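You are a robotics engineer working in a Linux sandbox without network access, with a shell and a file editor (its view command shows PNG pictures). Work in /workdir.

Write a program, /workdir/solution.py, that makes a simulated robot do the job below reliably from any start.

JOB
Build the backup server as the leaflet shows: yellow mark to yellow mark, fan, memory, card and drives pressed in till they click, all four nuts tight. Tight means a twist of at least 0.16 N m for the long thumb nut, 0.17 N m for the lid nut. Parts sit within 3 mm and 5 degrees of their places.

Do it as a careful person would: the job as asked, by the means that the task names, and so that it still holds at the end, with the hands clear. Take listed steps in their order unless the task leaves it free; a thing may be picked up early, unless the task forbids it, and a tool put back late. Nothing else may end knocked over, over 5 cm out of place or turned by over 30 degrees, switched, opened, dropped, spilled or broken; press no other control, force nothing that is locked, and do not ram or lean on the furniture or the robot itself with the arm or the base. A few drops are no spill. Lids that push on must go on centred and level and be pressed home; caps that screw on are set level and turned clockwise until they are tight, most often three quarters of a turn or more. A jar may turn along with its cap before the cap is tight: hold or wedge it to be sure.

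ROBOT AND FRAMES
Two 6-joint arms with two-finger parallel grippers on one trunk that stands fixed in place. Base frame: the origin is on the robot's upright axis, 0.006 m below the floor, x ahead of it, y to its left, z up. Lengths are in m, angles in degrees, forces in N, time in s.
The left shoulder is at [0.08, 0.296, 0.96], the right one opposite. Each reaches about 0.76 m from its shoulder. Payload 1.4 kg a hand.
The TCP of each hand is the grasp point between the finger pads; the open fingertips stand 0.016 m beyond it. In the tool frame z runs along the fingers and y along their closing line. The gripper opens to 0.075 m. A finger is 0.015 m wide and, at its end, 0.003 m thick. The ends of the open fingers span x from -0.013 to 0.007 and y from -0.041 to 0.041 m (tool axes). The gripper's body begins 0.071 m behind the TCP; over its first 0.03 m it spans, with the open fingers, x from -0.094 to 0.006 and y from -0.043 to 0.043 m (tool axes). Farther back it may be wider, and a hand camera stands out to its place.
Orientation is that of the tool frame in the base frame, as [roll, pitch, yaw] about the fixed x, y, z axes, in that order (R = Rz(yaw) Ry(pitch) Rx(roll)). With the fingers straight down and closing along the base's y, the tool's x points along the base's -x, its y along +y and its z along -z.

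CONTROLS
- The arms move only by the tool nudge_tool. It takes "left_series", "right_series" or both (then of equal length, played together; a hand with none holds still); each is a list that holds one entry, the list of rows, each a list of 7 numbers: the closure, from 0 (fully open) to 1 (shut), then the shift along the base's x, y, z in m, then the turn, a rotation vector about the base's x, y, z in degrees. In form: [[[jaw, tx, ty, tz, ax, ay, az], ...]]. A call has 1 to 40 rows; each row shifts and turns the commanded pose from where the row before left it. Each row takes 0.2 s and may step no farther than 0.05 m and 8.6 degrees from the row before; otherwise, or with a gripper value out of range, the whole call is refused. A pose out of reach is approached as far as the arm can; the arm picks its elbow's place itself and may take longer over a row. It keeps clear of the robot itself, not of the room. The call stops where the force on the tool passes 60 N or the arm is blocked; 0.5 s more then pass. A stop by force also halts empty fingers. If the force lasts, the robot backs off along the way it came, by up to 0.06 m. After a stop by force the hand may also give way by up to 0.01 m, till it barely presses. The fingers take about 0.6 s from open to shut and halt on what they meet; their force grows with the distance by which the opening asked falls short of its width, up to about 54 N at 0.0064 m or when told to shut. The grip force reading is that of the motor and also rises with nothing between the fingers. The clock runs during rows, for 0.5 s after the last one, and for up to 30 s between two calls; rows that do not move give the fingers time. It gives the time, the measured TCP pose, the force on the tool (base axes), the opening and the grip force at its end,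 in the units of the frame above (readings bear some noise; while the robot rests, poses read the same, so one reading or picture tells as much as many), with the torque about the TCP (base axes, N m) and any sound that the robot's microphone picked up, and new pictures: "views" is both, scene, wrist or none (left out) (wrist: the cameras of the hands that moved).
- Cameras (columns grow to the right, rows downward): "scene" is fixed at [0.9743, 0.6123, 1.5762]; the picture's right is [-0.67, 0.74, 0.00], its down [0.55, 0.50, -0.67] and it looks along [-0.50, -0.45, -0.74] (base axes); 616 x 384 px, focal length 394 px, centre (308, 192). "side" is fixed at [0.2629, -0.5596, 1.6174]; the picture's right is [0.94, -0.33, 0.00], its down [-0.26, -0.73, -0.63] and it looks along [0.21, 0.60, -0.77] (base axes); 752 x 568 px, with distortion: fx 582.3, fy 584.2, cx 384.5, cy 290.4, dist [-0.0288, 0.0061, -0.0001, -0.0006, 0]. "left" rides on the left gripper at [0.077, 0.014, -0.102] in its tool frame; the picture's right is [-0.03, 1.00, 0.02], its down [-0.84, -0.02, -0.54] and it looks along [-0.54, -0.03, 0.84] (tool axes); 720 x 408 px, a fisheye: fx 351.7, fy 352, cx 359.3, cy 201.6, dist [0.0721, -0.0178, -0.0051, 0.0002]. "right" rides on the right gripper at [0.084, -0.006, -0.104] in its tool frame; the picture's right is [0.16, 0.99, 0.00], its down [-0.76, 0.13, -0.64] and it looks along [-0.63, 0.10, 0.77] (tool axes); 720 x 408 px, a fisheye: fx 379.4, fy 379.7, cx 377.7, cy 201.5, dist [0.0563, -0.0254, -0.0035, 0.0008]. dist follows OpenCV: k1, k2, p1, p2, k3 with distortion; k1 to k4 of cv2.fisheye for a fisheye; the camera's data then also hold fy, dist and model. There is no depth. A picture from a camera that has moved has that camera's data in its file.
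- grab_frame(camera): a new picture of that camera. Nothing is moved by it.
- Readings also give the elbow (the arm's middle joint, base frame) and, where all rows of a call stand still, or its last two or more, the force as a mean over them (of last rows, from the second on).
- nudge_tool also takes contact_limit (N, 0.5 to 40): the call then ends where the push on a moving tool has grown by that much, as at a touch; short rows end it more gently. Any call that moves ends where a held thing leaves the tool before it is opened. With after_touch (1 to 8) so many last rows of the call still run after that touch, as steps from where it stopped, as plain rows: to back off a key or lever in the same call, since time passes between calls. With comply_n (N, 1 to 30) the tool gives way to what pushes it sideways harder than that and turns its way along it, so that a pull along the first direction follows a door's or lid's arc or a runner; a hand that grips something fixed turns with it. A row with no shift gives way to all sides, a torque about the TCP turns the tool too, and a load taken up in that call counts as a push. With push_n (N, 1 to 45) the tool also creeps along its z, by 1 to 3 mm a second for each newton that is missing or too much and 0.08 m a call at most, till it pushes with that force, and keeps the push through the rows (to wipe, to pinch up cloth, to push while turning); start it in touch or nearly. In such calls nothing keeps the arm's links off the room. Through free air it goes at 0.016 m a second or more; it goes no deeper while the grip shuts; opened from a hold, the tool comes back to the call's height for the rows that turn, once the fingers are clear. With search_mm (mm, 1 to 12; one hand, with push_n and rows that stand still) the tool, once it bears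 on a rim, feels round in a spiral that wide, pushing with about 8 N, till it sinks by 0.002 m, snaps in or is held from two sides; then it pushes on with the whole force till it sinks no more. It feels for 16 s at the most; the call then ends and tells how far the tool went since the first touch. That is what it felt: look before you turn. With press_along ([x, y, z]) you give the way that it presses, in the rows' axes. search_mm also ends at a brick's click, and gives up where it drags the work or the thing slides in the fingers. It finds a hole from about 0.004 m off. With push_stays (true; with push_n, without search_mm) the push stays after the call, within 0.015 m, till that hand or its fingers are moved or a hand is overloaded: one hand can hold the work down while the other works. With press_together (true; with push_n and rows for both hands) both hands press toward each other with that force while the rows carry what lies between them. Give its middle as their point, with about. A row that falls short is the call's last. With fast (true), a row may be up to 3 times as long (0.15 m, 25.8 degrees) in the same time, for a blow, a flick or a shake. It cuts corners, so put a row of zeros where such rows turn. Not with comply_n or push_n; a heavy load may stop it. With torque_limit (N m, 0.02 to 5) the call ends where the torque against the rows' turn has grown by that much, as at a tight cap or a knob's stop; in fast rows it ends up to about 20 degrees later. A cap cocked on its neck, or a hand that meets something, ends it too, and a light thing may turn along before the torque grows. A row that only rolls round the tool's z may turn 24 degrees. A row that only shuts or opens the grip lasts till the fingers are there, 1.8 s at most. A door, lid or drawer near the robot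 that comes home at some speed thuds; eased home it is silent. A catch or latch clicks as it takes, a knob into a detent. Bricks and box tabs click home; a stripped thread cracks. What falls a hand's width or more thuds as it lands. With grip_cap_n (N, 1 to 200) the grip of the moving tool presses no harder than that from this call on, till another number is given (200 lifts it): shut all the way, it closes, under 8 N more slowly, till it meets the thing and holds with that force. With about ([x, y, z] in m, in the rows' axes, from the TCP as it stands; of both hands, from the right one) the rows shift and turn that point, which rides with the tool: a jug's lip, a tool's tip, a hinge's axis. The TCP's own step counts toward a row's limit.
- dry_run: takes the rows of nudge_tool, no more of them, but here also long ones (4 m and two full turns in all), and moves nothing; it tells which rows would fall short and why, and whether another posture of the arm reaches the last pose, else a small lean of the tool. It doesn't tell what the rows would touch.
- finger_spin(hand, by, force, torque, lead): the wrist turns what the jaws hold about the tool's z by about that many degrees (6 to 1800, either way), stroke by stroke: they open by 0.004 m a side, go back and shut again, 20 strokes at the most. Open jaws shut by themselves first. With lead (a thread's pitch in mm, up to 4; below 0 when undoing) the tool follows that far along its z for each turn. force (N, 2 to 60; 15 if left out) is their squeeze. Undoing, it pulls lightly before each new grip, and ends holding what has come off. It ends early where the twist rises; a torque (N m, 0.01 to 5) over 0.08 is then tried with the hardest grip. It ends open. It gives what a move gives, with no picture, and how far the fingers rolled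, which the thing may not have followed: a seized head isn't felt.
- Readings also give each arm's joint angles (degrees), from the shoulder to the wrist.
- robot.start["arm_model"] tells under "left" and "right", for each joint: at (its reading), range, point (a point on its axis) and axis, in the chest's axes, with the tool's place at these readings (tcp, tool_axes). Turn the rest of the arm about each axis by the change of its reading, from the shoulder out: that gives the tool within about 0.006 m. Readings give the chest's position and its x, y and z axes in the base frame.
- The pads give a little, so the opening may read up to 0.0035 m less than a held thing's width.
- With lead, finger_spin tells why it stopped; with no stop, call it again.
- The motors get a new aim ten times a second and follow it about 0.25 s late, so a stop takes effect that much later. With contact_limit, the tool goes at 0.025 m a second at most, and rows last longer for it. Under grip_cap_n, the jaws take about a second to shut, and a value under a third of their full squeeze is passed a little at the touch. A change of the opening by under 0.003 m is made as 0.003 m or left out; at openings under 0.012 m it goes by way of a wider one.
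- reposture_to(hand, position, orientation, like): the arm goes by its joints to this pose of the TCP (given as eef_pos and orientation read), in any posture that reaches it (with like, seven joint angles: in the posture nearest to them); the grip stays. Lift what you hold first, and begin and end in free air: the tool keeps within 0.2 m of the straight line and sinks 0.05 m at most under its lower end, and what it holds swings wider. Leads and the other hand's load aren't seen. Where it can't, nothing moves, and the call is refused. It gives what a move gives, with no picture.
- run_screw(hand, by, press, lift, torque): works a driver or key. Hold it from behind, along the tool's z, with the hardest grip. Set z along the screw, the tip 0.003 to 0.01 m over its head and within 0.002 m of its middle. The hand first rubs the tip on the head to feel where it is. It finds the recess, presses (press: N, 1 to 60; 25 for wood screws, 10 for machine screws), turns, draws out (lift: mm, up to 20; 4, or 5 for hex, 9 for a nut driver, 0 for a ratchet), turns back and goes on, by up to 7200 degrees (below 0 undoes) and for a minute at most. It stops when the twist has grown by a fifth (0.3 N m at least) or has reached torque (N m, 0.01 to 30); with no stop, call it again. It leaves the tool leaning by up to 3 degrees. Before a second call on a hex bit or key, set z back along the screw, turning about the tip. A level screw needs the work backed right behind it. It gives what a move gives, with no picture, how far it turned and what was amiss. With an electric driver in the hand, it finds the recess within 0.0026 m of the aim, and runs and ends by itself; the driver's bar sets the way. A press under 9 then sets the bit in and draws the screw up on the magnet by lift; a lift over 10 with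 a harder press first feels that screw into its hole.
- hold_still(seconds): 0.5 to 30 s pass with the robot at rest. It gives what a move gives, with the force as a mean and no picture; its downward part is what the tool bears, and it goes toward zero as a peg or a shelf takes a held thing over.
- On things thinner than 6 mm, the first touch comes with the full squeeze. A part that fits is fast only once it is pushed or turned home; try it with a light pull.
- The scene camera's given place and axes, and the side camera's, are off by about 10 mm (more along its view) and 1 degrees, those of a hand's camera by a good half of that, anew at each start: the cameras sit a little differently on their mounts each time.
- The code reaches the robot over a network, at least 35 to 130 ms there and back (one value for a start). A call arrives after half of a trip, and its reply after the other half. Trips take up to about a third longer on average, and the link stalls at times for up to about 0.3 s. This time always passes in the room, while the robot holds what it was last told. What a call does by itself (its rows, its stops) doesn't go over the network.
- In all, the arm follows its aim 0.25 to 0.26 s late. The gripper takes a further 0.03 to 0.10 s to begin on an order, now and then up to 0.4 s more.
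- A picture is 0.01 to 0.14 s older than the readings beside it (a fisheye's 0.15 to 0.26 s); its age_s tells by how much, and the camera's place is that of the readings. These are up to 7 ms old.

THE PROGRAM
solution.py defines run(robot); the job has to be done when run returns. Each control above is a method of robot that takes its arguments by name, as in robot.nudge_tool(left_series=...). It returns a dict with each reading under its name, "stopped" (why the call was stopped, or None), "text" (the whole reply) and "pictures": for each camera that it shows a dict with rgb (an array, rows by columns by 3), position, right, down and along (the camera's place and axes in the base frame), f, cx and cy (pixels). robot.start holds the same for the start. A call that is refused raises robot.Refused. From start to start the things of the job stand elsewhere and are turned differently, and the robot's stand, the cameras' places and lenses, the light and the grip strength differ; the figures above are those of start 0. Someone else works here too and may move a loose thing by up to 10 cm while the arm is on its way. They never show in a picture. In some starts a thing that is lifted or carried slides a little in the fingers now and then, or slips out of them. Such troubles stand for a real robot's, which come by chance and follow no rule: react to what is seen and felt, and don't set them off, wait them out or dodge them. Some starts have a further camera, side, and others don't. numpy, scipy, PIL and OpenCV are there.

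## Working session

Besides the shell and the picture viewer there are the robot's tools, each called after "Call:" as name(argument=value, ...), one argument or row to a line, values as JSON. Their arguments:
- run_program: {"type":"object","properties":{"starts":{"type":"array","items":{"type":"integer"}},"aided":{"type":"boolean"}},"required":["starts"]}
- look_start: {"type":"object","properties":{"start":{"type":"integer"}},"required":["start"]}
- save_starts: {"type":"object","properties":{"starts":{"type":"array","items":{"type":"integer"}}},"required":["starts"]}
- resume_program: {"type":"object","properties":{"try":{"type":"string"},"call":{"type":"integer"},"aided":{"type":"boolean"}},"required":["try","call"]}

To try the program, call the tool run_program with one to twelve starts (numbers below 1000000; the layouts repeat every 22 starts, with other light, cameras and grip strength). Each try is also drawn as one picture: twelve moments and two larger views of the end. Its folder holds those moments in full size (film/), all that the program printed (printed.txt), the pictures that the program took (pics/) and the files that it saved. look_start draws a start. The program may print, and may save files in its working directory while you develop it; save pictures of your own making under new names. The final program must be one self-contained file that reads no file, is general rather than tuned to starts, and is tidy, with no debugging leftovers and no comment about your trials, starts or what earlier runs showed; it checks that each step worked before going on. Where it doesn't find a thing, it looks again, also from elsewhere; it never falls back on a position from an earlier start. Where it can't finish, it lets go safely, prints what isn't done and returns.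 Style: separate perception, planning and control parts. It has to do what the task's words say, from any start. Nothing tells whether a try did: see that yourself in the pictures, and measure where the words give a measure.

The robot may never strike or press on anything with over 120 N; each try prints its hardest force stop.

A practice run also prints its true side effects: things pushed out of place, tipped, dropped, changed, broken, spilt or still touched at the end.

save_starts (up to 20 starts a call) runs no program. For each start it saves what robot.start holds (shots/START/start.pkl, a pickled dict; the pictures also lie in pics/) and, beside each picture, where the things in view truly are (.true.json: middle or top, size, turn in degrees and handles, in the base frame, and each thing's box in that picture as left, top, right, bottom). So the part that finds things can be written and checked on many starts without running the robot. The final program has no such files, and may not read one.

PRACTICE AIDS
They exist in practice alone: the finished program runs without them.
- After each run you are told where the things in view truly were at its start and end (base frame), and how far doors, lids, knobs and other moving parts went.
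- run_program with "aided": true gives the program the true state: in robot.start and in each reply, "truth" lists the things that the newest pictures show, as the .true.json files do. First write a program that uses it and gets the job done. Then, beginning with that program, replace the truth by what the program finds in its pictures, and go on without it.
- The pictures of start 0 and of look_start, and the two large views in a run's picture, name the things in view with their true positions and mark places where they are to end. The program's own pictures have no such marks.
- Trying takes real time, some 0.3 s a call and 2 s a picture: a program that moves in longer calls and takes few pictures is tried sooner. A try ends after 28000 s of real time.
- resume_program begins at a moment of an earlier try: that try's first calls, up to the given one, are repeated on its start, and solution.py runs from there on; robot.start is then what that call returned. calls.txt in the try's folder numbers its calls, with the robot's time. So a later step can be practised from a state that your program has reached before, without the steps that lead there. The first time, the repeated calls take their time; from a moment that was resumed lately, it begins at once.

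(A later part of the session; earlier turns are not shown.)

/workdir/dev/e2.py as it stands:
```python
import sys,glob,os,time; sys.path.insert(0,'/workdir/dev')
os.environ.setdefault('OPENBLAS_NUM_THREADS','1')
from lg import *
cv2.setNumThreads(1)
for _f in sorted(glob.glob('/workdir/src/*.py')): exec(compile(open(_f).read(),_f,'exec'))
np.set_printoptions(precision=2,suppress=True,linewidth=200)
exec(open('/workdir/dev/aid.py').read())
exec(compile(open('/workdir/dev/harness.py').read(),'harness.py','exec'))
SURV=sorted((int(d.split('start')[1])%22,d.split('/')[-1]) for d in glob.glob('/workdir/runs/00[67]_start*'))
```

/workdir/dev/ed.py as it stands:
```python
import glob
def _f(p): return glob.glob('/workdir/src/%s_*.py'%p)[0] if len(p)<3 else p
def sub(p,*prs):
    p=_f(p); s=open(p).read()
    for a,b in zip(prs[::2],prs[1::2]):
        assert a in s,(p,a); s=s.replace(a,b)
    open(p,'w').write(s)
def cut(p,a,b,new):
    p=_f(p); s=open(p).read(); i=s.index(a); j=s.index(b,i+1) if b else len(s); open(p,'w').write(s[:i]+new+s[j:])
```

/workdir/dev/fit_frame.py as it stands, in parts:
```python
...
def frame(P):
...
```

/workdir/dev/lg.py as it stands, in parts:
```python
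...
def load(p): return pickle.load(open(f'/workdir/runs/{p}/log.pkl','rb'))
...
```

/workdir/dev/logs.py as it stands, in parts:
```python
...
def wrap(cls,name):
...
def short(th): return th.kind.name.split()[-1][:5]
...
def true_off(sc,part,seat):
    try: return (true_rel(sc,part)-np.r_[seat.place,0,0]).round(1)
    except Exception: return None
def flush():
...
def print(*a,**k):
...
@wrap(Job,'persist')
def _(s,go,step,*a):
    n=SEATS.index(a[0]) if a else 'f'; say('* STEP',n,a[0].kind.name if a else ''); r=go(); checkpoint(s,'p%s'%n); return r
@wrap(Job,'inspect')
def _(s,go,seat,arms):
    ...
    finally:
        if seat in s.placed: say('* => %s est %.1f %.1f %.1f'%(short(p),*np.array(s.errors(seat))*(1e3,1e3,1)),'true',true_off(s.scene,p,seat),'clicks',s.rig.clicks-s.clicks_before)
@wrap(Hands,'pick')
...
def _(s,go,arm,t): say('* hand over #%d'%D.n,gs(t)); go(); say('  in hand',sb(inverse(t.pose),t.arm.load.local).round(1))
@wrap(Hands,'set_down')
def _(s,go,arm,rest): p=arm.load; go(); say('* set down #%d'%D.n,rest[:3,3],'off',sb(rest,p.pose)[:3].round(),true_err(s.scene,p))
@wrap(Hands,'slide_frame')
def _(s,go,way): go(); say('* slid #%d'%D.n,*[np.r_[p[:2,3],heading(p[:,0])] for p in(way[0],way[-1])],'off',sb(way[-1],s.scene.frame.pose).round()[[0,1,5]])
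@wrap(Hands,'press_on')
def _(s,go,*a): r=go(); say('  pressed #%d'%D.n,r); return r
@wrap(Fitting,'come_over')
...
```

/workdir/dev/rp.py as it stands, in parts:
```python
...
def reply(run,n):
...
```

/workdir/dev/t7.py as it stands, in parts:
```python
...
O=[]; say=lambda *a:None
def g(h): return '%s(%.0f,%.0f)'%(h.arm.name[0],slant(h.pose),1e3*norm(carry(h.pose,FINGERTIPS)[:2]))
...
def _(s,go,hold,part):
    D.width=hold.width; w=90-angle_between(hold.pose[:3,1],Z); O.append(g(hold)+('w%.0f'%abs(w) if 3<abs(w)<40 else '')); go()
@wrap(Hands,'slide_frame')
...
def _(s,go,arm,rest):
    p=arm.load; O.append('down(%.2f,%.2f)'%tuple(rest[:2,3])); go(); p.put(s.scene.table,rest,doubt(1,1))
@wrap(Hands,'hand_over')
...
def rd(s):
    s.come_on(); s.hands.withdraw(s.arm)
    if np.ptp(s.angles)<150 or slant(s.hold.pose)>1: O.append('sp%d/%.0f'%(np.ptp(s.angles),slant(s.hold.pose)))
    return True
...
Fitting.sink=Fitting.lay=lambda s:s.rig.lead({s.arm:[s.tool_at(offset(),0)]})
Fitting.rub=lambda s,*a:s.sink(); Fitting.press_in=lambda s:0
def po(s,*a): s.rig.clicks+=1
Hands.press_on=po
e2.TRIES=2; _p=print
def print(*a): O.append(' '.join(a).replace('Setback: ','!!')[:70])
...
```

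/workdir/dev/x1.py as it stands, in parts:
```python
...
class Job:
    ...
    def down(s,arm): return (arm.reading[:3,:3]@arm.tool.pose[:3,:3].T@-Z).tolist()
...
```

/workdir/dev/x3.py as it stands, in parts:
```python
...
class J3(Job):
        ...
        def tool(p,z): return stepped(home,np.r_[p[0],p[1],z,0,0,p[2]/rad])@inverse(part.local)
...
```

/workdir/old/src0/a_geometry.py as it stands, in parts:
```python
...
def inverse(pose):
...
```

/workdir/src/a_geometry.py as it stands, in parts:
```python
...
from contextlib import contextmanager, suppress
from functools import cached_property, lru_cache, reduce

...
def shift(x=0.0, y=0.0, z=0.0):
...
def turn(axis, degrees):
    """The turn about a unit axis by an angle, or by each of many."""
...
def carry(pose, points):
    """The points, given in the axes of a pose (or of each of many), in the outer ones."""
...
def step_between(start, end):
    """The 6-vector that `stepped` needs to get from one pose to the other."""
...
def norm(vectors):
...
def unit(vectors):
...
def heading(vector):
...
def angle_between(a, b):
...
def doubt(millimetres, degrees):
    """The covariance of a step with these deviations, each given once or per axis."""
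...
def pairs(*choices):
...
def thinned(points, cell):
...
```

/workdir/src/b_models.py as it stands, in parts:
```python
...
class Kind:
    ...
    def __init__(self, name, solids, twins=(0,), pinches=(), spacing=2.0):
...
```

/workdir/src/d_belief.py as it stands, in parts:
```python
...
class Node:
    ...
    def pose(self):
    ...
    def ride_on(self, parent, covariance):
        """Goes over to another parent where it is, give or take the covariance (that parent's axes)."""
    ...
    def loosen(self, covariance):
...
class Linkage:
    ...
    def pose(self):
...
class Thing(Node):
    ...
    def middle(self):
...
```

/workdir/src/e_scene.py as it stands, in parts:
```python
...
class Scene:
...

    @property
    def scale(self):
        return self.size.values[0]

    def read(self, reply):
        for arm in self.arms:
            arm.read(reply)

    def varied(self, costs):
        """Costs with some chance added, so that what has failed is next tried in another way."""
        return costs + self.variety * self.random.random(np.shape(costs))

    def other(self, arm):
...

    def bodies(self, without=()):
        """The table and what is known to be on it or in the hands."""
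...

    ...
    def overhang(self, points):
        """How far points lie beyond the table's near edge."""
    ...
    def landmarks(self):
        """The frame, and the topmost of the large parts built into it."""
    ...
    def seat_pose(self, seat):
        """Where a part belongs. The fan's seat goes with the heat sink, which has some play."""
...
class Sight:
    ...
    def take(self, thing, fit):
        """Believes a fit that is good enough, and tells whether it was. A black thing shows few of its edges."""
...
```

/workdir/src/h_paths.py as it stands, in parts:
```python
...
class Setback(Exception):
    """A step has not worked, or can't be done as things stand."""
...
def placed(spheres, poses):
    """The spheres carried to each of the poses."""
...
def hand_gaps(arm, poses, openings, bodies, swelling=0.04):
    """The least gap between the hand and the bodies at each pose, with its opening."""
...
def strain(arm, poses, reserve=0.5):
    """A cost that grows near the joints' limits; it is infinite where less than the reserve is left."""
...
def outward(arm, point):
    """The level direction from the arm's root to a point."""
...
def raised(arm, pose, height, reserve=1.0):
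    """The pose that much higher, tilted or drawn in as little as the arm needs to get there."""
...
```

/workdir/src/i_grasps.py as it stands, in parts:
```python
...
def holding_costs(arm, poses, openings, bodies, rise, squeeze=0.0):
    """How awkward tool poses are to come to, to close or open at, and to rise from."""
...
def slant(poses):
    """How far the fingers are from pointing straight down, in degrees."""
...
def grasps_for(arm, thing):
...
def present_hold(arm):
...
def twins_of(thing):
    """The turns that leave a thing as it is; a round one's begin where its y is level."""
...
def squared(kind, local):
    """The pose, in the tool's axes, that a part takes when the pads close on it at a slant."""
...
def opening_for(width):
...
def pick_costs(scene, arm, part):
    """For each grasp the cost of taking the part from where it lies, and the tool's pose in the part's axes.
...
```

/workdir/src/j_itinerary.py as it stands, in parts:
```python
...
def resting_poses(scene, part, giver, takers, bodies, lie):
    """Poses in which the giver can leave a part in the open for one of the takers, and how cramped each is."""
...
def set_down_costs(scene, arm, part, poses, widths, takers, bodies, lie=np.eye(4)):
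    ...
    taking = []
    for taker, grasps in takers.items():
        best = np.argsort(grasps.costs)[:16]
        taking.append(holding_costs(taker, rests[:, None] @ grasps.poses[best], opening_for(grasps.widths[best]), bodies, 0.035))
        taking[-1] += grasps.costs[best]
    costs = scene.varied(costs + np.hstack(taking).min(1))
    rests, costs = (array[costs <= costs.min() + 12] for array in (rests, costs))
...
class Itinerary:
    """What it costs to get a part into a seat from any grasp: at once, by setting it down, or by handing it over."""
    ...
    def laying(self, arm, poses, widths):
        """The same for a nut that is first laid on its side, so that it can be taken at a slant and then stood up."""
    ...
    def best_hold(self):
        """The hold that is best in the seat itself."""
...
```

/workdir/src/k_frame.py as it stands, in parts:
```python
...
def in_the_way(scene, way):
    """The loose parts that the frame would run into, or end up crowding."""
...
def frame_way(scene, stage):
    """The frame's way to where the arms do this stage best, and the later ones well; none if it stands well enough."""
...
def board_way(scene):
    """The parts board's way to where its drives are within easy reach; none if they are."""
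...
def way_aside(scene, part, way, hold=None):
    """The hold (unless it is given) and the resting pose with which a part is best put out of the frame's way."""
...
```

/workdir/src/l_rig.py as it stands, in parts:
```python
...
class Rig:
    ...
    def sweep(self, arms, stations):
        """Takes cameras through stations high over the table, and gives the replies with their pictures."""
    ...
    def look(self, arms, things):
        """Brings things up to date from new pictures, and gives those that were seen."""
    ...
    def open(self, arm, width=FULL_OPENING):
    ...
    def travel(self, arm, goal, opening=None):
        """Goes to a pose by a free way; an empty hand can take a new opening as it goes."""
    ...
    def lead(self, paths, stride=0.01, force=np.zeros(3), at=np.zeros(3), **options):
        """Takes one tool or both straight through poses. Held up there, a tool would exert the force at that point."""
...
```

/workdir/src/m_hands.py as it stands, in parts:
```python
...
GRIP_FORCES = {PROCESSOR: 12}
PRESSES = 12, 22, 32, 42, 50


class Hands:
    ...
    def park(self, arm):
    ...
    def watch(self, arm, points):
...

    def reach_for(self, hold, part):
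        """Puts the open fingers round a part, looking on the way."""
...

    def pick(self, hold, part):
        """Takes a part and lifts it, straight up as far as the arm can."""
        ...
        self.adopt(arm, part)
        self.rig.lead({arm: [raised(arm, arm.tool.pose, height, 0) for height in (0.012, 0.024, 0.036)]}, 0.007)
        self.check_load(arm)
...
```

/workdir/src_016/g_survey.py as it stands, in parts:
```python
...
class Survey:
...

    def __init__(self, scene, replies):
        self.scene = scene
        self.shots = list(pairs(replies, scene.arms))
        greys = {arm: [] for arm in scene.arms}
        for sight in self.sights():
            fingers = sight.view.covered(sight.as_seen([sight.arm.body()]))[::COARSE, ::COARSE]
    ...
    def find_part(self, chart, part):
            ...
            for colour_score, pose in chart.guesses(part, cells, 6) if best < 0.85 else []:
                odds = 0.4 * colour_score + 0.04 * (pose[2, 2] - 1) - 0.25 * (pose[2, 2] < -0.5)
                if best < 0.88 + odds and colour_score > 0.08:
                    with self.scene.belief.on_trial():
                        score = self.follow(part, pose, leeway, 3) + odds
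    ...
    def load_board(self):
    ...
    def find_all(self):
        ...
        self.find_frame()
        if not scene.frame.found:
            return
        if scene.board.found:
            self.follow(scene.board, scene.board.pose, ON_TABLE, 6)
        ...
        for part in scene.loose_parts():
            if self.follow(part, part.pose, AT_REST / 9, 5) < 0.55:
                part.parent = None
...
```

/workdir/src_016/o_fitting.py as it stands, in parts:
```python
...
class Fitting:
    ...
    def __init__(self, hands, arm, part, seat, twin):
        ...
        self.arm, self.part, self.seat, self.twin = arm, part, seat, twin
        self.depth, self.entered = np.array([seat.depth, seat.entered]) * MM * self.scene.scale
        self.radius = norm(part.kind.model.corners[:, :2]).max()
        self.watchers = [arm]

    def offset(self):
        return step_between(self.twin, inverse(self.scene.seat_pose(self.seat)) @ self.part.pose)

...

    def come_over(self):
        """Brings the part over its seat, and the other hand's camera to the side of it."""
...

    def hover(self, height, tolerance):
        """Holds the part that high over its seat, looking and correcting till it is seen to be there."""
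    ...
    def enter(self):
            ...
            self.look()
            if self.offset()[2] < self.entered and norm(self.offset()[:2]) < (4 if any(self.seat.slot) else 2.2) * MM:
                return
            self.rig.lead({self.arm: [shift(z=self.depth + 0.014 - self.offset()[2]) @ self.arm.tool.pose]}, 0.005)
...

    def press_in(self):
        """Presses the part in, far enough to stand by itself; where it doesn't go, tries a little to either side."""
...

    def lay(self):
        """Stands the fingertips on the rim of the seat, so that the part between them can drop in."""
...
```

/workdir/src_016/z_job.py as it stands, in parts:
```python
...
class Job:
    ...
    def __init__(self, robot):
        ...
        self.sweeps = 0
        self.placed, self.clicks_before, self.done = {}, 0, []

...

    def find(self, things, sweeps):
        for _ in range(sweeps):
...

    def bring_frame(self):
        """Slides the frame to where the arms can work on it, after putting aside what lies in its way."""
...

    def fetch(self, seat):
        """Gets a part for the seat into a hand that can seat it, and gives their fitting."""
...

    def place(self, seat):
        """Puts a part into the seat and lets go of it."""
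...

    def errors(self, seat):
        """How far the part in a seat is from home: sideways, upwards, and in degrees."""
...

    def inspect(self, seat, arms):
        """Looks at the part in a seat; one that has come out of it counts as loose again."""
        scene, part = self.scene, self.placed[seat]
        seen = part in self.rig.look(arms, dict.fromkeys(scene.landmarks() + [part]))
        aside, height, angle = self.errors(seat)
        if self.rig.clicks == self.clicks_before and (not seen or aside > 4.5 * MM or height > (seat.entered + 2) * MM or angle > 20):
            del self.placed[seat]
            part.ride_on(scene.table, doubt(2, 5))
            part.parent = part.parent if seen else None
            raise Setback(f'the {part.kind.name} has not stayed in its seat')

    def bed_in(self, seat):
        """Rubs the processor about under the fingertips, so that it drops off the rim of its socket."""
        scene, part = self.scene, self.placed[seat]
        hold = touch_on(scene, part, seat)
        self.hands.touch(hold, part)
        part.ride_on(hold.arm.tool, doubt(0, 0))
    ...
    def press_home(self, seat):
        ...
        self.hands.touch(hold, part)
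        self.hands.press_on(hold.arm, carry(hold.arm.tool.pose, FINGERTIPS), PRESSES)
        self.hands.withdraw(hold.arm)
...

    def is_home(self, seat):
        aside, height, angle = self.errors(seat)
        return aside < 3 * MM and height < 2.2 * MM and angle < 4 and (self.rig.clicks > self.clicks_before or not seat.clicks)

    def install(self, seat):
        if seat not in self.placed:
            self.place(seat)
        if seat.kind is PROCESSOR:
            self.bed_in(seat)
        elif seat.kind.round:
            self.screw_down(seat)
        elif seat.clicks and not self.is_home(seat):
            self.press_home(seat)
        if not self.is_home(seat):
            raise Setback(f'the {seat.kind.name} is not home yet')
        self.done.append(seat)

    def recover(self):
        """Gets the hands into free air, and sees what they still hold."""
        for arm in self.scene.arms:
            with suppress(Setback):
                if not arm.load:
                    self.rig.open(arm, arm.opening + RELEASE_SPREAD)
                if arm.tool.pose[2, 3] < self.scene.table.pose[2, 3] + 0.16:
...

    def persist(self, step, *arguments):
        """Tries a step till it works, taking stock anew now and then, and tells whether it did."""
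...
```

```bash
cd /workdir/dev; cat > tmp.py <<'E'
from ed import *
sub('o','PRESSES = 12, 22, 32, 42, 50\n','WEDGED = 3.2 * MM\n',
'''        self.depth, self.entered = np.array([seat.depth, seat.entered]) * MM * self.scene.scale
''','''        self.entered = seat.entered * MM * self.scene.scale
''','''    def offset(self):
''','''    @property
    def depth(self):
        """The height at which the part can first touch, or the fingertips if they reach below it."""
        return self.seat.depth * MM * self.scene.scale - min(0, carry(inverse(self.part.local), FINGERTIPS)[2] + MM)

    @property
    def is_fast(self):
        """Whether the part sits so fast that lifting it would lift the frame."""
        return self.seat.clicks and (self.rig.clicked or self.part.kind in ON_EDGE and self.offset()[2] < WEDGED)

    def offset(self):
''')
cut('o','    def come_over(','    def hover(','''    def post_watcher(self):
        """Brings the other hand's camera to the side of the seat."""
        skin, other = self.part.kind.model.skin, self.scene.other(self.arm)
        foot = thinned(skin[skin[:, 2] < skin[:, 2].min() + MM], self.radius / 2)
        foot = (foot + MM * (unit(foot * (1, 1, 0)) - Z)) * self.scene.scale
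        posted = self.hands.watch(other, carry(shift(z=self.depth + 5 * MM) @ self.scene.seat_pose(self.seat) @ self.twin, foot))
        self.watchers = [self.arm, other] if posted else [self.arm]

    def come_over(self):
        low = self.tool_at(offset(), self.depth + 0.01)
        self.rig.travel(self.arm, raised(self.arm, low, 0.008 + 0.1 * self.radius, 0.2))
        self.post_watcher()
        self.part.loosen(doubt((2, 0.5, 2), (0.5, 3, 0.3)))

''')
sub('o','''            if self.offset()[2] < self.entered and norm(self.offset()[:2]) < (4 if any(self.seat.slot) else 2.2) * MM:
''','''            play = (4 if self.part.kind in ON_EDGE else 2.2) * MM
            if self.is_fast or self.offset()[2] < self.entered and norm(self.offset()[:2]) < play:
''')
cut('o','    def press_in(','    def lay(','''    def straighten(self):
        """Sets the part upright in its slot, where it has room to lean."""
        bias = offset()
        for _ in range(3):
            if norm(self.offset()[3:5]) > np.radians(2):
                self.bear(bias, -TOUCH * Z)
                self.look()
                bias -= 0.6 * np.clip(self.offset(), -0.1, 0.1) * (0, 0, 0, 1, 1, 0)

    def press(self):
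        if self.hands.press_on(self.arm, carry(self.arm.tool.pose, PADS)):
            self.hands.park(self.scene.other(self.arm))
            self.hands.press_on(self.arm, carry(self.arm.tool.pose, PADS))
            self.post_watcher()
        self.part.loosen(doubt((1, 0, 2), (0, 1.5, 0)))
        self.look()

    def press_in(self):
        """Presses the part in till it clicks or stands safely; where it doesn't go, tries a little to either side."""
        across, thin = unit(np.cross(Z, self.seat.slot)), self.part.kind in THIN
        for aside in 0, 1.3, -1.3, 0, 2.2, -2.2:
            if thin and not self.is_fast:
                self.centre(offset(aside * MM * across))
            if not self.rig.clicked:
                self.press()
            if thin and self.is_fast:
                self.straighten()
            if self.rig.clicked or (self.is_fast and aside < 0 if thin else self.offset()[2] < self.entered):
                return
        raise Setback(f'the {self.part.kind.name} does not go into its slot')

''')

sub('g','''    def __init__(self, scene, replies):
        self.scene = scene
        self.shots = list(pairs(replies, scene.arms))
        greys = {arm: [] for arm in scene.arms}
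''','''    def __init__(self, scene, replies):
        self.scene = scene
        self.shots = [(reply, arm) for reply, arm in pairs(replies, scene.arms) if arm.name in reply['pictures']]
        greys = {arm: [] for _, arm in self.shots}
''','''- 0.25 * (pose[2, 2] < -0.5)
''','''- 0.25 * (pose[2, 2] < -0.5)
                odds -= 0.15 * sum(kind is part.kind and norm(place - pose[:3, 3]) < 0.02 for kind, place in self.scene.false_finds)
''','''        if not scene.frame.found:
            return
        if scene.board''','''        if not scene.frame.found or any(arm.load for arm in scene.arms):
            return
        if scene.board''','''AT_REST / 9, 5) < 0.55:''','''AT_REST / 9, 5) < (0.45 if part.kind is FAN else 0.55):''')

cut('z','        self.placed, self.clicks_before','    def find(','''        self.board_home = None
        self.placed, self.clicked, self.done = {}, set(), set()

    def look_round(self):
        """Surveys the table with the free hands, each time from other places."""
        free = [arm for arm in self.scene.arms if not arm.load]
        for arm in self.scene.arms if self.scene.frame.found else []:
            self.hands.park(arm)
        for arm in free:
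            self.rig.open(arm)
        change = np.sin(2.2 * self.sweeps) * np.array([(10, 0.02, 0, 8, 0, 25), (-10, 0.02, 0, 8, 0, -25)])
        self.sweeps += 1
        Survey(self.scene, self.rig.sweep(free, SWEEP + change)).find_all()

''')
cut('z','    def bring_frame(','    def fetch(','''    def bring_frame(self, stage):
        """Slides the frame to where the arms can do a stage, after putting aside what lies in its way."""
        scene, hands = self.scene, self.hands
        self.empty_hands()
        for _ in range(3):
            way = frame_way(scene, stage)
            if not way:
                return
            for part in in_the_way(scene, way):
                hold = way_aside(scene, part, way)[0]
                hands.pick(hold, part)
                hands.set_down(hold.arm, way_aside(scene, part, way, present_hold(hold.arm))[1])
            hands.slide(scene.frame, way)

    def bring_board(self):
        """Slides the parts board nearer, if its drives stand too far off."""
        board = self.scene.board
        way = board_way(self.scene) if board.found else []
        if way:
            self.board_home = way[0] if self.board_home is None else self.board_home
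            self.hands.slide(board, way)

    def return_board(self):
        board = self.scene.board
        for _ in range(2):
            if self.board_home is not None and norm(step_between(board.pose, self.board_home) * (1, 1, 0, 0, 0, 0.1)) > 0.025:
                self.hands.slide(board, [board.pose, self.board_home])

''')
cut('z','    def place(','    def errors(','''    def fit(self, fitting, *steps):
        """Takes a part through the steps of its fitting, and leaves it in its seat."""
        seat = fitting.seat
        self.rig.clicked = seat in self.clicked
        try:
            for step in steps:
                step()
        except Setback:
            if not fitting.is_fast:
                raise
        self.placed[seat] = fitting.part
        self.hands.let_go(fitting.arm, self.scene.frame)
        self.inspect(seat, fitting.watchers)

    def place(self, seat):
        self.clicked.discard(seat)
        fitting = self.fetch(seat)
        fitting.come_over()
        steps = [fitting.lay] if seat.kind is PROCESSOR else [fitting.enter] + [fitting.press_in] * seat.clicks
        self.fit(fitting, *steps)

    def press_again(self, seat):
        """Takes a new hold on a thin part where it stands, to set it upright and press it in."""
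        part = self.placed[seat]
        hold = Itinerary(self.scene, part, seat).best_hold()
        self.hands.take(hold, part)
        del self.placed[seat]
        fitting = Fitting(self.hands, hold.arm, part, seat, np.eye(4))
        self.fit(fitting, fitting.post_watcher, fitting.look, fitting.straighten, fitting.press, fitting.press_in)

''')
cut('z','    def inspect(','    def bed_in(','''    def inspect(self, seat, arms):
        """Looks at the part in a seat; one that has come out of it counts as loose again."""
        scene, part = self.scene, self.placed[seat]
        if self.rig.clicked and seat.clicks:
            self.clicked.add(seat)
            part.put(scene.frame, scene.seat_pose(seat), doubt((0.7, 0.7, 1.2), 0.8 + 4 * unit(np.array(seat.slot))))
        self.rig.clicked = False
        seen = self.hands.examine(arms, part)
        aside, height, angle = self.errors(seat)
        if aside > 4.5 * MM or height > (seat.entered + 2) * MM or angle > 20 or not (seen or seat in self.clicked):
            del self.placed[seat]
            part.ride_on(scene.table, doubt(2, 5))
            part.parent = part.parent if seen else None
            raise Setback(f'the {part.kind.name} has not stayed in its seat')

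''')
sub('z','carry(hold.arm.tool.pose, FINGERTIPS), PRESSES)','carry(hold.arm.tool.pose, FINGERTIPS))')
cut('z','    def is_home(','    def recover(','''    def is_home(self, seat):
        aside, height, angle = self.errors(seat)
        return aside < 3 * MM and height < 2.8 * MM and angle < 4 and (seat in self.clicked or not seat.clicks)

    def install(self, seat):
        if seat in self.done:
            self.done.remove(seat)
            self.inspect(seat, [])
        if seat not in self.placed:
            self.place(seat)
        if seat.kind is PROCESSOR:
            self.bed_in(seat)
        elif seat.kind.round:
            self.screw_down(seat)
        elif seat.clicks and not self.is_home(seat):
            (self.press_again if seat.kind in THIN else self.press_home)(seat)
        elif not self.is_home(seat):
            self.placed.pop(seat).ride_on(self.scene.table, doubt(1, 2))
        if seat not in self.placed or not self.is_home(seat):
            raise Setback(f'the {seat.kind.name} is not home yet')
        self.done.add(seat)

''')
cut('z','    def persist(',None,'''    def persist(self, step, *arguments, tries=TRIES):
        """Tries a step till it works, taking stock anew now and then, and tells whether it did."""
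        for attempt in range(tries):
            self.scene.variety = min(attempt, 3)
            try:
                if attempt % 3 == 2 and any(arm.load and arm.load.kind in DETOURS[STAND] for arm in self.scene.arms):
                    self.empty_hands()
                if attempt and (attempt % 3 == 2 or step != self.install):
                    self.look_round()
                step(*arguments)
                return True
            except Setback as setback:
                print(f'Setback: {setback}.')
                self.recover()
        return False

    def build(self):
        """Goes through the stages. Before the lid goes on, the parts that can be knocked aslant are checked again."""
        self.find(self.scene.things, 2)
        self.find([self.scene.frame], 2)
        for stage in STAGES if self.scene.frame.found else []:
            self.persist(self.bring_frame, stage, tries=4)
            if stage is BAYS:
                self.persist(self.bring_board, tries=3)
            if not all(self.persist(self.install, seat) for seat in stage + SLOTS * (stage is BAYS)):
                return
            self.persist(self.return_board, tries=4)

    def finish(self):
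        """Lets go, puts the board back, gets the hands clear, and tells what is left undone."""
        for step in self.empty_hands, self.return_board, *(partial(self.hands.park, arm) for arm in self.scene.arms):
            with suppress(Setback):
                step()
        undone = [seat.kind.name for seat in SEATS if seat not in self.done]
        print(f'Not done: {", ".join(undone)}.' if undone else 'The server is built.')


def run(robot):
    job = Job(robot)
    job.build()
    job.finish()
''')
sub('a','lru_cache, reduce','lru_cache, partial, reduce')
cut('m','    def pick(','        self.rig.lead({arm: [raised(arm, arm.tool.pose, height','''    def take(self, hold, part):
        self.park(self.scene.other(hold.arm))
        self.reach_for(hold, part)
        self.grip(hold, part)
        self.adopt(hold.arm, part)

    def pick(self, hold, part):
        """Takes a part and lifts it, straight up as far as the arm can."""
        arm = hold.arm
        self.take(hold, part)
''')
sub('m','''    def reach_for(''','''    def examine(self, arms, part):
        """Looks at a part in the server from where these hands are, or else from better places; tells whether it was seen."""
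        things = dict.fromkeys(self.scene.landmarks() + [part])
        points = carry(shift(z=2 * MM) @ part.pose, thinned(part.kind.model.corners, part.kind.model.radius) * 1.1 * part.scale)
        return bool(arms) and part in self.rig.look(arms, things) or any(
            self.watch(arm, points) and part in self.rig.look([arm], things) for arm in self.scene.arms)

    def reach_for(''')
sub('logs.py',"'clicks',s.rig.clicks-s.clicks_before","'click',seat in s.clicked","""@wrap(Hands,'slide_frame')
def _(s,go,way): go(); say('* slid #%d'%D.n,""","""@wrap(Hands,'slide')
def _(s,go,th,way): go(); say('* slid #%d'%D.n,short(th),""","s.scene.frame.pose).round()","th.pose).round()",
"""def _(s,go,step,*a):
    n=SEATS.index(a[0]) if a else 'f'; say('* STEP',n,a[0].kind.name if a else '');""","""def _(s,go,step,*a,**k):
    i=step==s.install; n=SEATS.index(a[0]) if i else step.__name__; say('* STEP' if i else '  step',n,a[0].kind.name if i else '');""",
"say('  pressed #%d'%D.n,r)","say('  pressed #%d'%D.n,s.rig.clicked,'hindered'*r)")
cut('t7.py',"@wrap(Hands,'slide_frame')","@wrap(Hands,'set_down')","""@wrap(Hands,'slide')
def _(s,go,th,way):
    D.width=th.kind.pinches[0].width*MM; O.append(('FRAME %.2f,%.2f,%.0f'%(*way[-1][:2,3],heading(way[-1][:,0]))) if th.kind is FRAME else 'BOARD %d,%d,%d'%tuple(sb(way[0],way[-1])[[0,1,5]]) if len(way)>2 else 'back'); go()
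    if len(way)>2: pickle.dump(s.scene,open(D.f.replace('found','drag'),'wb'))
""")
sub('t7.py',"O.append('down(%.2f,%.2f)'%tuple(rest[:2,3]))","O.append('dn' if rest[2,2]>.5 else 'LAY')",
"w=90-angle_between(hold.pose[:3,1],Z); O.append(g(hold)+('w%.0f'%abs(w) if 3<abs(w)<40 else ''))","l=inverse(hold.pose); w=norm(sb(l,squared(part.kind,l))[3:]); O.append(g(hold)+('w%.0f'%w if w>3 else ''))",
"Fitting.press_in=lambda s:0\ndef po(s,*a): s.rig.clicks+=1","\ndef po(s,*a): s.rig.clicked=True\nFitting.press_in=po","<150 or slant(s.hold.pose)>1","<140 or slant(s.hold.pose)>17")
cut('t7.py',"    try:\n        Survey","    except Exception","""    D.f=f; P=j.persist
    def persist(step,*a,tries=2):
        n=len(O); P(step,*a,tries=2)
        if step==j.install:
            seat=a[0]; o=O[n:]; del O[n:]
            if len(o)>1 or 'w' in ''.join(o): O.append('|%d:'%SEATS.index(seat)+' '.join(o))
            for a in sc.arms:
                if a.load: a.load.parent=None; a.load=None; j.rig.open(a)
            if seat not in j.placed: p=[p for p in sc.parts if p.kind is seat.kind and p.parent is not sc.frame][0]; p.put(sc.frame,sc.seat_pose(seat),doubt(1,1)); j.placed[seat]=p; j.clicked.add(seat)
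        return True
    j.persist=persist
    try:
        sc.false_finds=[]; sc.random=np.random.default_rng(0); sc.variety=0
        Survey.load_board(types.SimpleNamespace(scene=sc)); j.build()
""")
sub('t7.py',"e2.TRIES=2; ","")
E
python tmp.py; time python t7.py a00 a16 2>&1 | cut -c1-900
```

```text
a00 t682 cpu34 l(0,0) dn FRAME 0.42,0.11,-86 |3:!!no long thumb nut is within reach. !!no long thumb nut is within reach. |7:l(40,27) => r(160,6) => l(20,28) BOARD -74,-60,23 back |11:l(20,2) sp120/34
a16 t757 cpu33 r(0,0) dn l(0,0) dn l(10,1) dn FRAME 0.49,-0.02,-9 |2:r(10,1) sp135/25 |7:r(90,33) => l(10,0) BOARD -59,0,-11 |9:r(50,3) c9 back FRAME 0.49,0.04,-3 |11:l(30,3) sp60/34
real	0m35.150s
user	1m7.383s
sys	0m0.322s
```

```bash
cd /workdir/dev; cat > it.py <<'E'
from e2 import *
def load(n,w='drag'):
    sc=pickle.load(open('/workdir/surv/%s_%s.sc'%(w,n),'rb')); sc.false_finds=[]; sc.random=np.random.default_rng(0); sc.variety=0; return sc
def staged(n):
    sc=load(n,'found'); sc.frame.local=load(n).frame.local; return sc
E
cat > tmp.py <<'E'
from it import *
sc=staged('a00'); p=[p for p in sc.parts if p.kind is THUMB_NUT and p.pose[2,2]<.5][0]; I=Itinerary(sc,p,SEATS[3]); a=sc.arms[1]
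c,P=pick_costs(sc,a,p); g=grasps_for(a,p); ok=np.isfinite(c); print(I.least,np.c_[slant(P),c,g.widths*1e3][ok].T)
held=inverse([squared(p.kind,l) for l in inverse(P[ok])]); print(I.laying(a,held,g.widths[ok])[0])
radius, _, length = p.kind.model.corners.max(0) * p.scale
lie=shift(-length / 2, 0, radius) @ turn(Y, 90); G=I.grasps[a]; s=abs(slant(G.poses)-45)<6
r,cs=resting_poses(sc,p,a,I.grasps,sc.bodies([p]),lie); print(r[::24,:3,3],cs.reshape(-1,24).min(1),s.sum())
print(holding_costs(a,r[:,None]@G.poses[s],0.04,sc.bodies([p]),0.035).min(0))
E
python tmp.py
```

```text
0.0013252299853813085 [[60.   70.   50.   60.   70.  ]
 [ 1.68  1.01  3.68  1.37  2.12]
 [16.56 16.56  9.66  9.66  9.66]]
[inf inf inf inf inf]
[[ 0.34 -0.23  0.76]
 [ 0.33 -0.2   0.76]
 [ 0.32 -0.12  0.76]
 [ 0.52  0.07  0.76]
 [ 0.52  0.1   0.76]
 [ 0.32 -0.16  0.76]
 [ 0.38  0.26  0.76]
 [ 0.34  0.26  0.76]
 [ 0.56 -0.16  0.76]
 [ 0.54  0.03  0.76]] [1.47 2.34 3.67 0.14 0.14 3.91 0.3  1.55 2.13 0.6 ] 28
[ inf  inf  inf  inf 1.03  inf  inf  inf  inf  inf  inf  inf  inf  inf  inf  inf  inf  inf  inf 0.68 0.61  inf  inf  inf  inf  inf  inf  inf]
```

```bash
cd /workdir/dev; cat > tmp.py <<'E'
from ed import *
cut('j','    for taker, grasps in takers.items():\n        best','    costs = scene.varied(costs + np.hstack','''    for taker, (grasps, spans, onward) in takers.items():
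        onward = onward + np.square(slant(lie @ grasps) / 60)
        best = np.argsort(onward)[:16]
        taking.append(onward[best] + holding_costs(taker, rests[:, None] @ grasps[best], opening_for(spans[best]), bodies, 0.035))
''')
E
python tmp.py; time python t7.py 'a*' 2>&1 | cut -c1-600
```

```text
a00 t755 cpu36 l(0,0) dn FRAME 0.42,0.11,-86 |3:r(70,7) LAY l(41,4)w12 |7:l(40,27) => r(160,6) => l(20,28) BOARD -74,-60,23 back |11:l(20,2) sp120/34
a01 t686 cpu31 l(0,0) dn FRAME 0.42,-0.02,-98 |3:r(100,6) LAY r(50,5) c8 BOARD -44,-15,17 back |11:l(10,1) dn r(0,0)
a02 t664 cpu30 r(0,0) dn r(0,0) dn FRAME 0.47,-0.06,143 |2:r(50,5) c10 |3:r(60,6) dn r(0,0) |6:r(30,30) c10 |10:l(43,32)w16 |12:l(0,0) dn r(40,4) !!no hand can turn the lid nut. !!no hand can turn the lid nut.
a03 t658 cpu26 l(0,0) dn FRAME 0.38,0.03,-93 BOARD -44,-15,29 back
a04 t727 cpu37 l(10,1) dn r(0,0) dn FRAME 0.41,0.03,-89 |0:l(29,2)w24 |3:r(51,5)w12 c10 |5:r(30,28) c9 |7:r(20,2) => l(140,29) => r(30,7) BOARD -89,-45,29 back |10:l(0,0) NOWATCH
a05 t659 cpu48 l(10,1) dn FRAME 0.44,0.09,-5 |1:r(41,5)w18 |2:l(41,4)w12 |3:r(60,6) c13 |7:r(90,33) => l(20,2) |9:r(60,26)w8 => l(40,3) |11:l(20,2) sp120/25
a06 t579 cpu23 FRAME 0.41,0.06,-11 |3:r(60,6) c16 |4:r(21,15)w17 |11:l(20,2) sp135/25
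a07 t722 cpu34 r(0,0) dn FRAME 0.41,-0.06,-90 |2:r(100,6) LAY r(50,5) dn r(0,0) |3:r(100,6) LAY r(50,5) dn r(0,0) |4:r(50,2) c8 BOARD -44,0,5 back
a08 t678 cpu35 r(10,1) dn r(20,2) dn FRAME 0.43,0.03,92 |6:r(10,55) c12 BOARD -74,-15,-6 back |12:r(10,1) sp135/16
a09 t641 cpu26 l(10,1) dn FRAME 0.39,-0.05,88 BOARD -44,-15,11 back |12:r(21,2)w8
a10 t700 cpu29 l(10,1) dn FRAME 0.47,0.04,-4 |2:r(40,4) c7 |3:r(110,7) LAY r(50,5) c8 |4:r(21,16)w8 |5:r(20,21) c6 |7:r(8,2)w8 BOARD -29,-45,-36 |8:r(40,8) c7 |9:r(50,3) c10 back FRAME 0.48,0.10,14 |11:l(20,2) sp135/34
a11 t636 cpu25 l(10,1) dn FRAME 0.39,-0.02,-89 BOARD -74,0,0 back
a12 t615 cpu22 l(0,0) dn FRAME 0.40,0.10,-168 |6:r(30,19) c7
a13 t649 cpu28 r(10,1) dn FRAME 0.39,-0.03,-90 |3:r(100,6) LAY r(50,5) dn r(0,0) |4:!!no processor fan is within reach. !!no processor fan is within reach. BOARD -44,-15,11 back
a14 t603 cpu32 FRAME 0.45,-0.15,130 |3:r(60,6) c12 |4:r(31,1)w8 |7:r(10,4) => l(120,27) => r(10,0) |10:l(50,27)w12 c8 |12:!!no lid nut is within reach. !!no lid nut is within reach.
a15 t634 cpu41 l(0,0) dn FRAME 0.38,-0.03,-82 BOARD -14,0,11 |9:r(50,37)w19 c14 back
a16 t757 cpu31 r(0,0) dn l(0,0) dn l(10,1) dn FRAME 0.49,-0.02,-9 |2:r(10,1) sp135/25 |7:r(90,33) => l(10,0) BOARD -59,0,-11 |9:r(50,3) c9 back FRAME 0.49,0.04,-3 |11:l(30,3) sp60/34
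a17 t712 cpu27 l(0,0) dn FRAME 0.45,-0.09,-91 |2:r(60,6) dn r(0,0) |3:r(90,7) LAY r(50,5) dn r(0,0) |4:r(50,4)w18 c8 BOARD -59,0,5 back
a18 t735 cpu32 r(0,0) dn l(0,0) dn l(0,0) dn FRAME 0.41,-0.02,-95 |2:r(50,5) dn r(0,0) |3:r(50,5) dn r(0,0) BOARD -74,0,0 back |11:l(40,4) c6
a19 t750 cpu32 r(0,0) dn l(0,0) dn FRAME 0.48,-0.06,93 |3:r(60,6) dn r(0,0) |7:r(13,1)w8 => l(120,29) => r(10,0) BOARD -74,-30,36 back |12:r(20,2) sp120/25
a20 t706 cpu40 FRAME 0.47,0.13,179 |3:r(100,7) LAY l(50,5) c9 |4:r(50,15) c9 |5:r(30,30) c8 |6:l(20,3) => r(120,49) => l(10,2) |7:l(40,9) c10 BOARD -74,-15,-17 back |12:l(20,2) sp105/25
a21 t795 cpu49 r(0,0) dn r(30,3) dn FRAME 0.42,0.07,-93 |2:r(50,5) dn r(0,0) |3:r(100,7) LAY r(50,5) c8 |5:r(40,20) c12 |7:r(10,36) => l(170,0) => r(100,29) => l(0,2) BOARD -74,-15,0 back |11:r(20,2) sp150/25
real	6m14.519s
user	11m51.311s
sys	0m2.128s
```

```bash
cd /workdir/dev; cat > tmp.py <<'E'
from it import *
for n,K in (('a13',FAN),('a14',LID_NUT),('a20',FAN),('a05',SINK)):
    sc=staged(n); p=max((p for p in sc.parts if p.kind is K),key=lambda p:p.middle[0]); a=min(sc.arms,key=lambda a:norm(p.middle-a.linkage.root))
    v=p.middle-a.linkage.root; print(n,p.middle,'r %.3f az %.0f yaw %.0f'%(norm(v[:2]),heading(v),heading(p.pose[:,0])),'over',sc.overhang(p.middle),sc.table.pose[2,3])
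    g=grasps_for(a,p); pads = p.pose @ twins_of(p)[:, None] @ g.poses @ shift(*PADS); B=sc.bodies([p]); R=[]
    for tip,tw in pairs(range(-40,41,8),range(-24,25,12)):
        t = turn(Z, tw) @ pads @ turn(X, tip); t[..., 3] = pads[..., 3]; t=(t @ shift(*-PADS)).reshape(-1,4,4)
        for d in range(0,60,5):
            s=np.isfinite(strain(a,shift(*-d*MM*outward(a,p.middle))@t))
            if s.any():
                gp=hand_gaps(a,t[s],opening_for(g.widths[0]),B)
                if gp.max()>0: R.append((d,tip,tw,slant(t[s][gp.argmax()]).round(),round(gp.max()*1e3))); break
    print(np.array(sorted(R,key=lambda r:(r[0],abs(r[1])+abs(r[2])))[:10]).T)
sc=load('a02')
for s in SEATS[11:]:
    print([norm((sc.seat_pose(s)[:3,3]-a.linkage.root)[:2]) for a in sc.arms])
E
python tmp.py
```

```text
a13 [ 0.74 -0.25  0.74] r 0.686 az 4 yaw 13 over -0.4853898943492457 0.7300558309723771
[]
a14 [0.79 0.24 0.75] r 0.732 az -5 yaw -0 over -0.12448415362038984 0.7368890112937863
[[55.]
 [ 8.]
 [12.]
 [45.]
 [ 0.]]
a20 [ 0.74 -0.2   0.74] r 0.690 az 8 yaw 23 over -0.471986647476912 0.7345023039239222
[[  0.   0.   0.  15.  15.  20.  20.  25.  25.  40.]
 [  0.  -8.   0.  -8.   0.   0.  -8.  -8.   0.  -8.]
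 [  0.   0.  12.  12.  24. -12. -24. -12. -24.  24.]
 [ 48.  48.  48.  48.  48.  38.  39.  39.  38.  48.]
 [  3.   2.   3.   2.   3.   4.   2.   2.   4.   2.]]
a05 [ 0.71 -0.25  0.76] r 0.650 az 4 yaw 63 over -0.4382840936932684 0.7471692270710346
[[  0.   0.   0.   5.  15.  20.  20.  25.  35.  40.]
 [ -8.   8.  16.  16.   8.   0. -16.  16.   8.   0.]
 [ 12. -24. -24.   0. -12. -24.  12.  12.   0. -12.]
 [ 38.  40.  42.  42.  40.  40.  32.  42.  40.  40.]
 [  0.   4.   0.   0.   4.   2.   0.   0.   4.   6.]]
[np.float64(0.4358333223802543), np.float64(0.3523826587272678)]
[np.float64(0.6740285893581415), np.float64(0.6215819494900447)]
```

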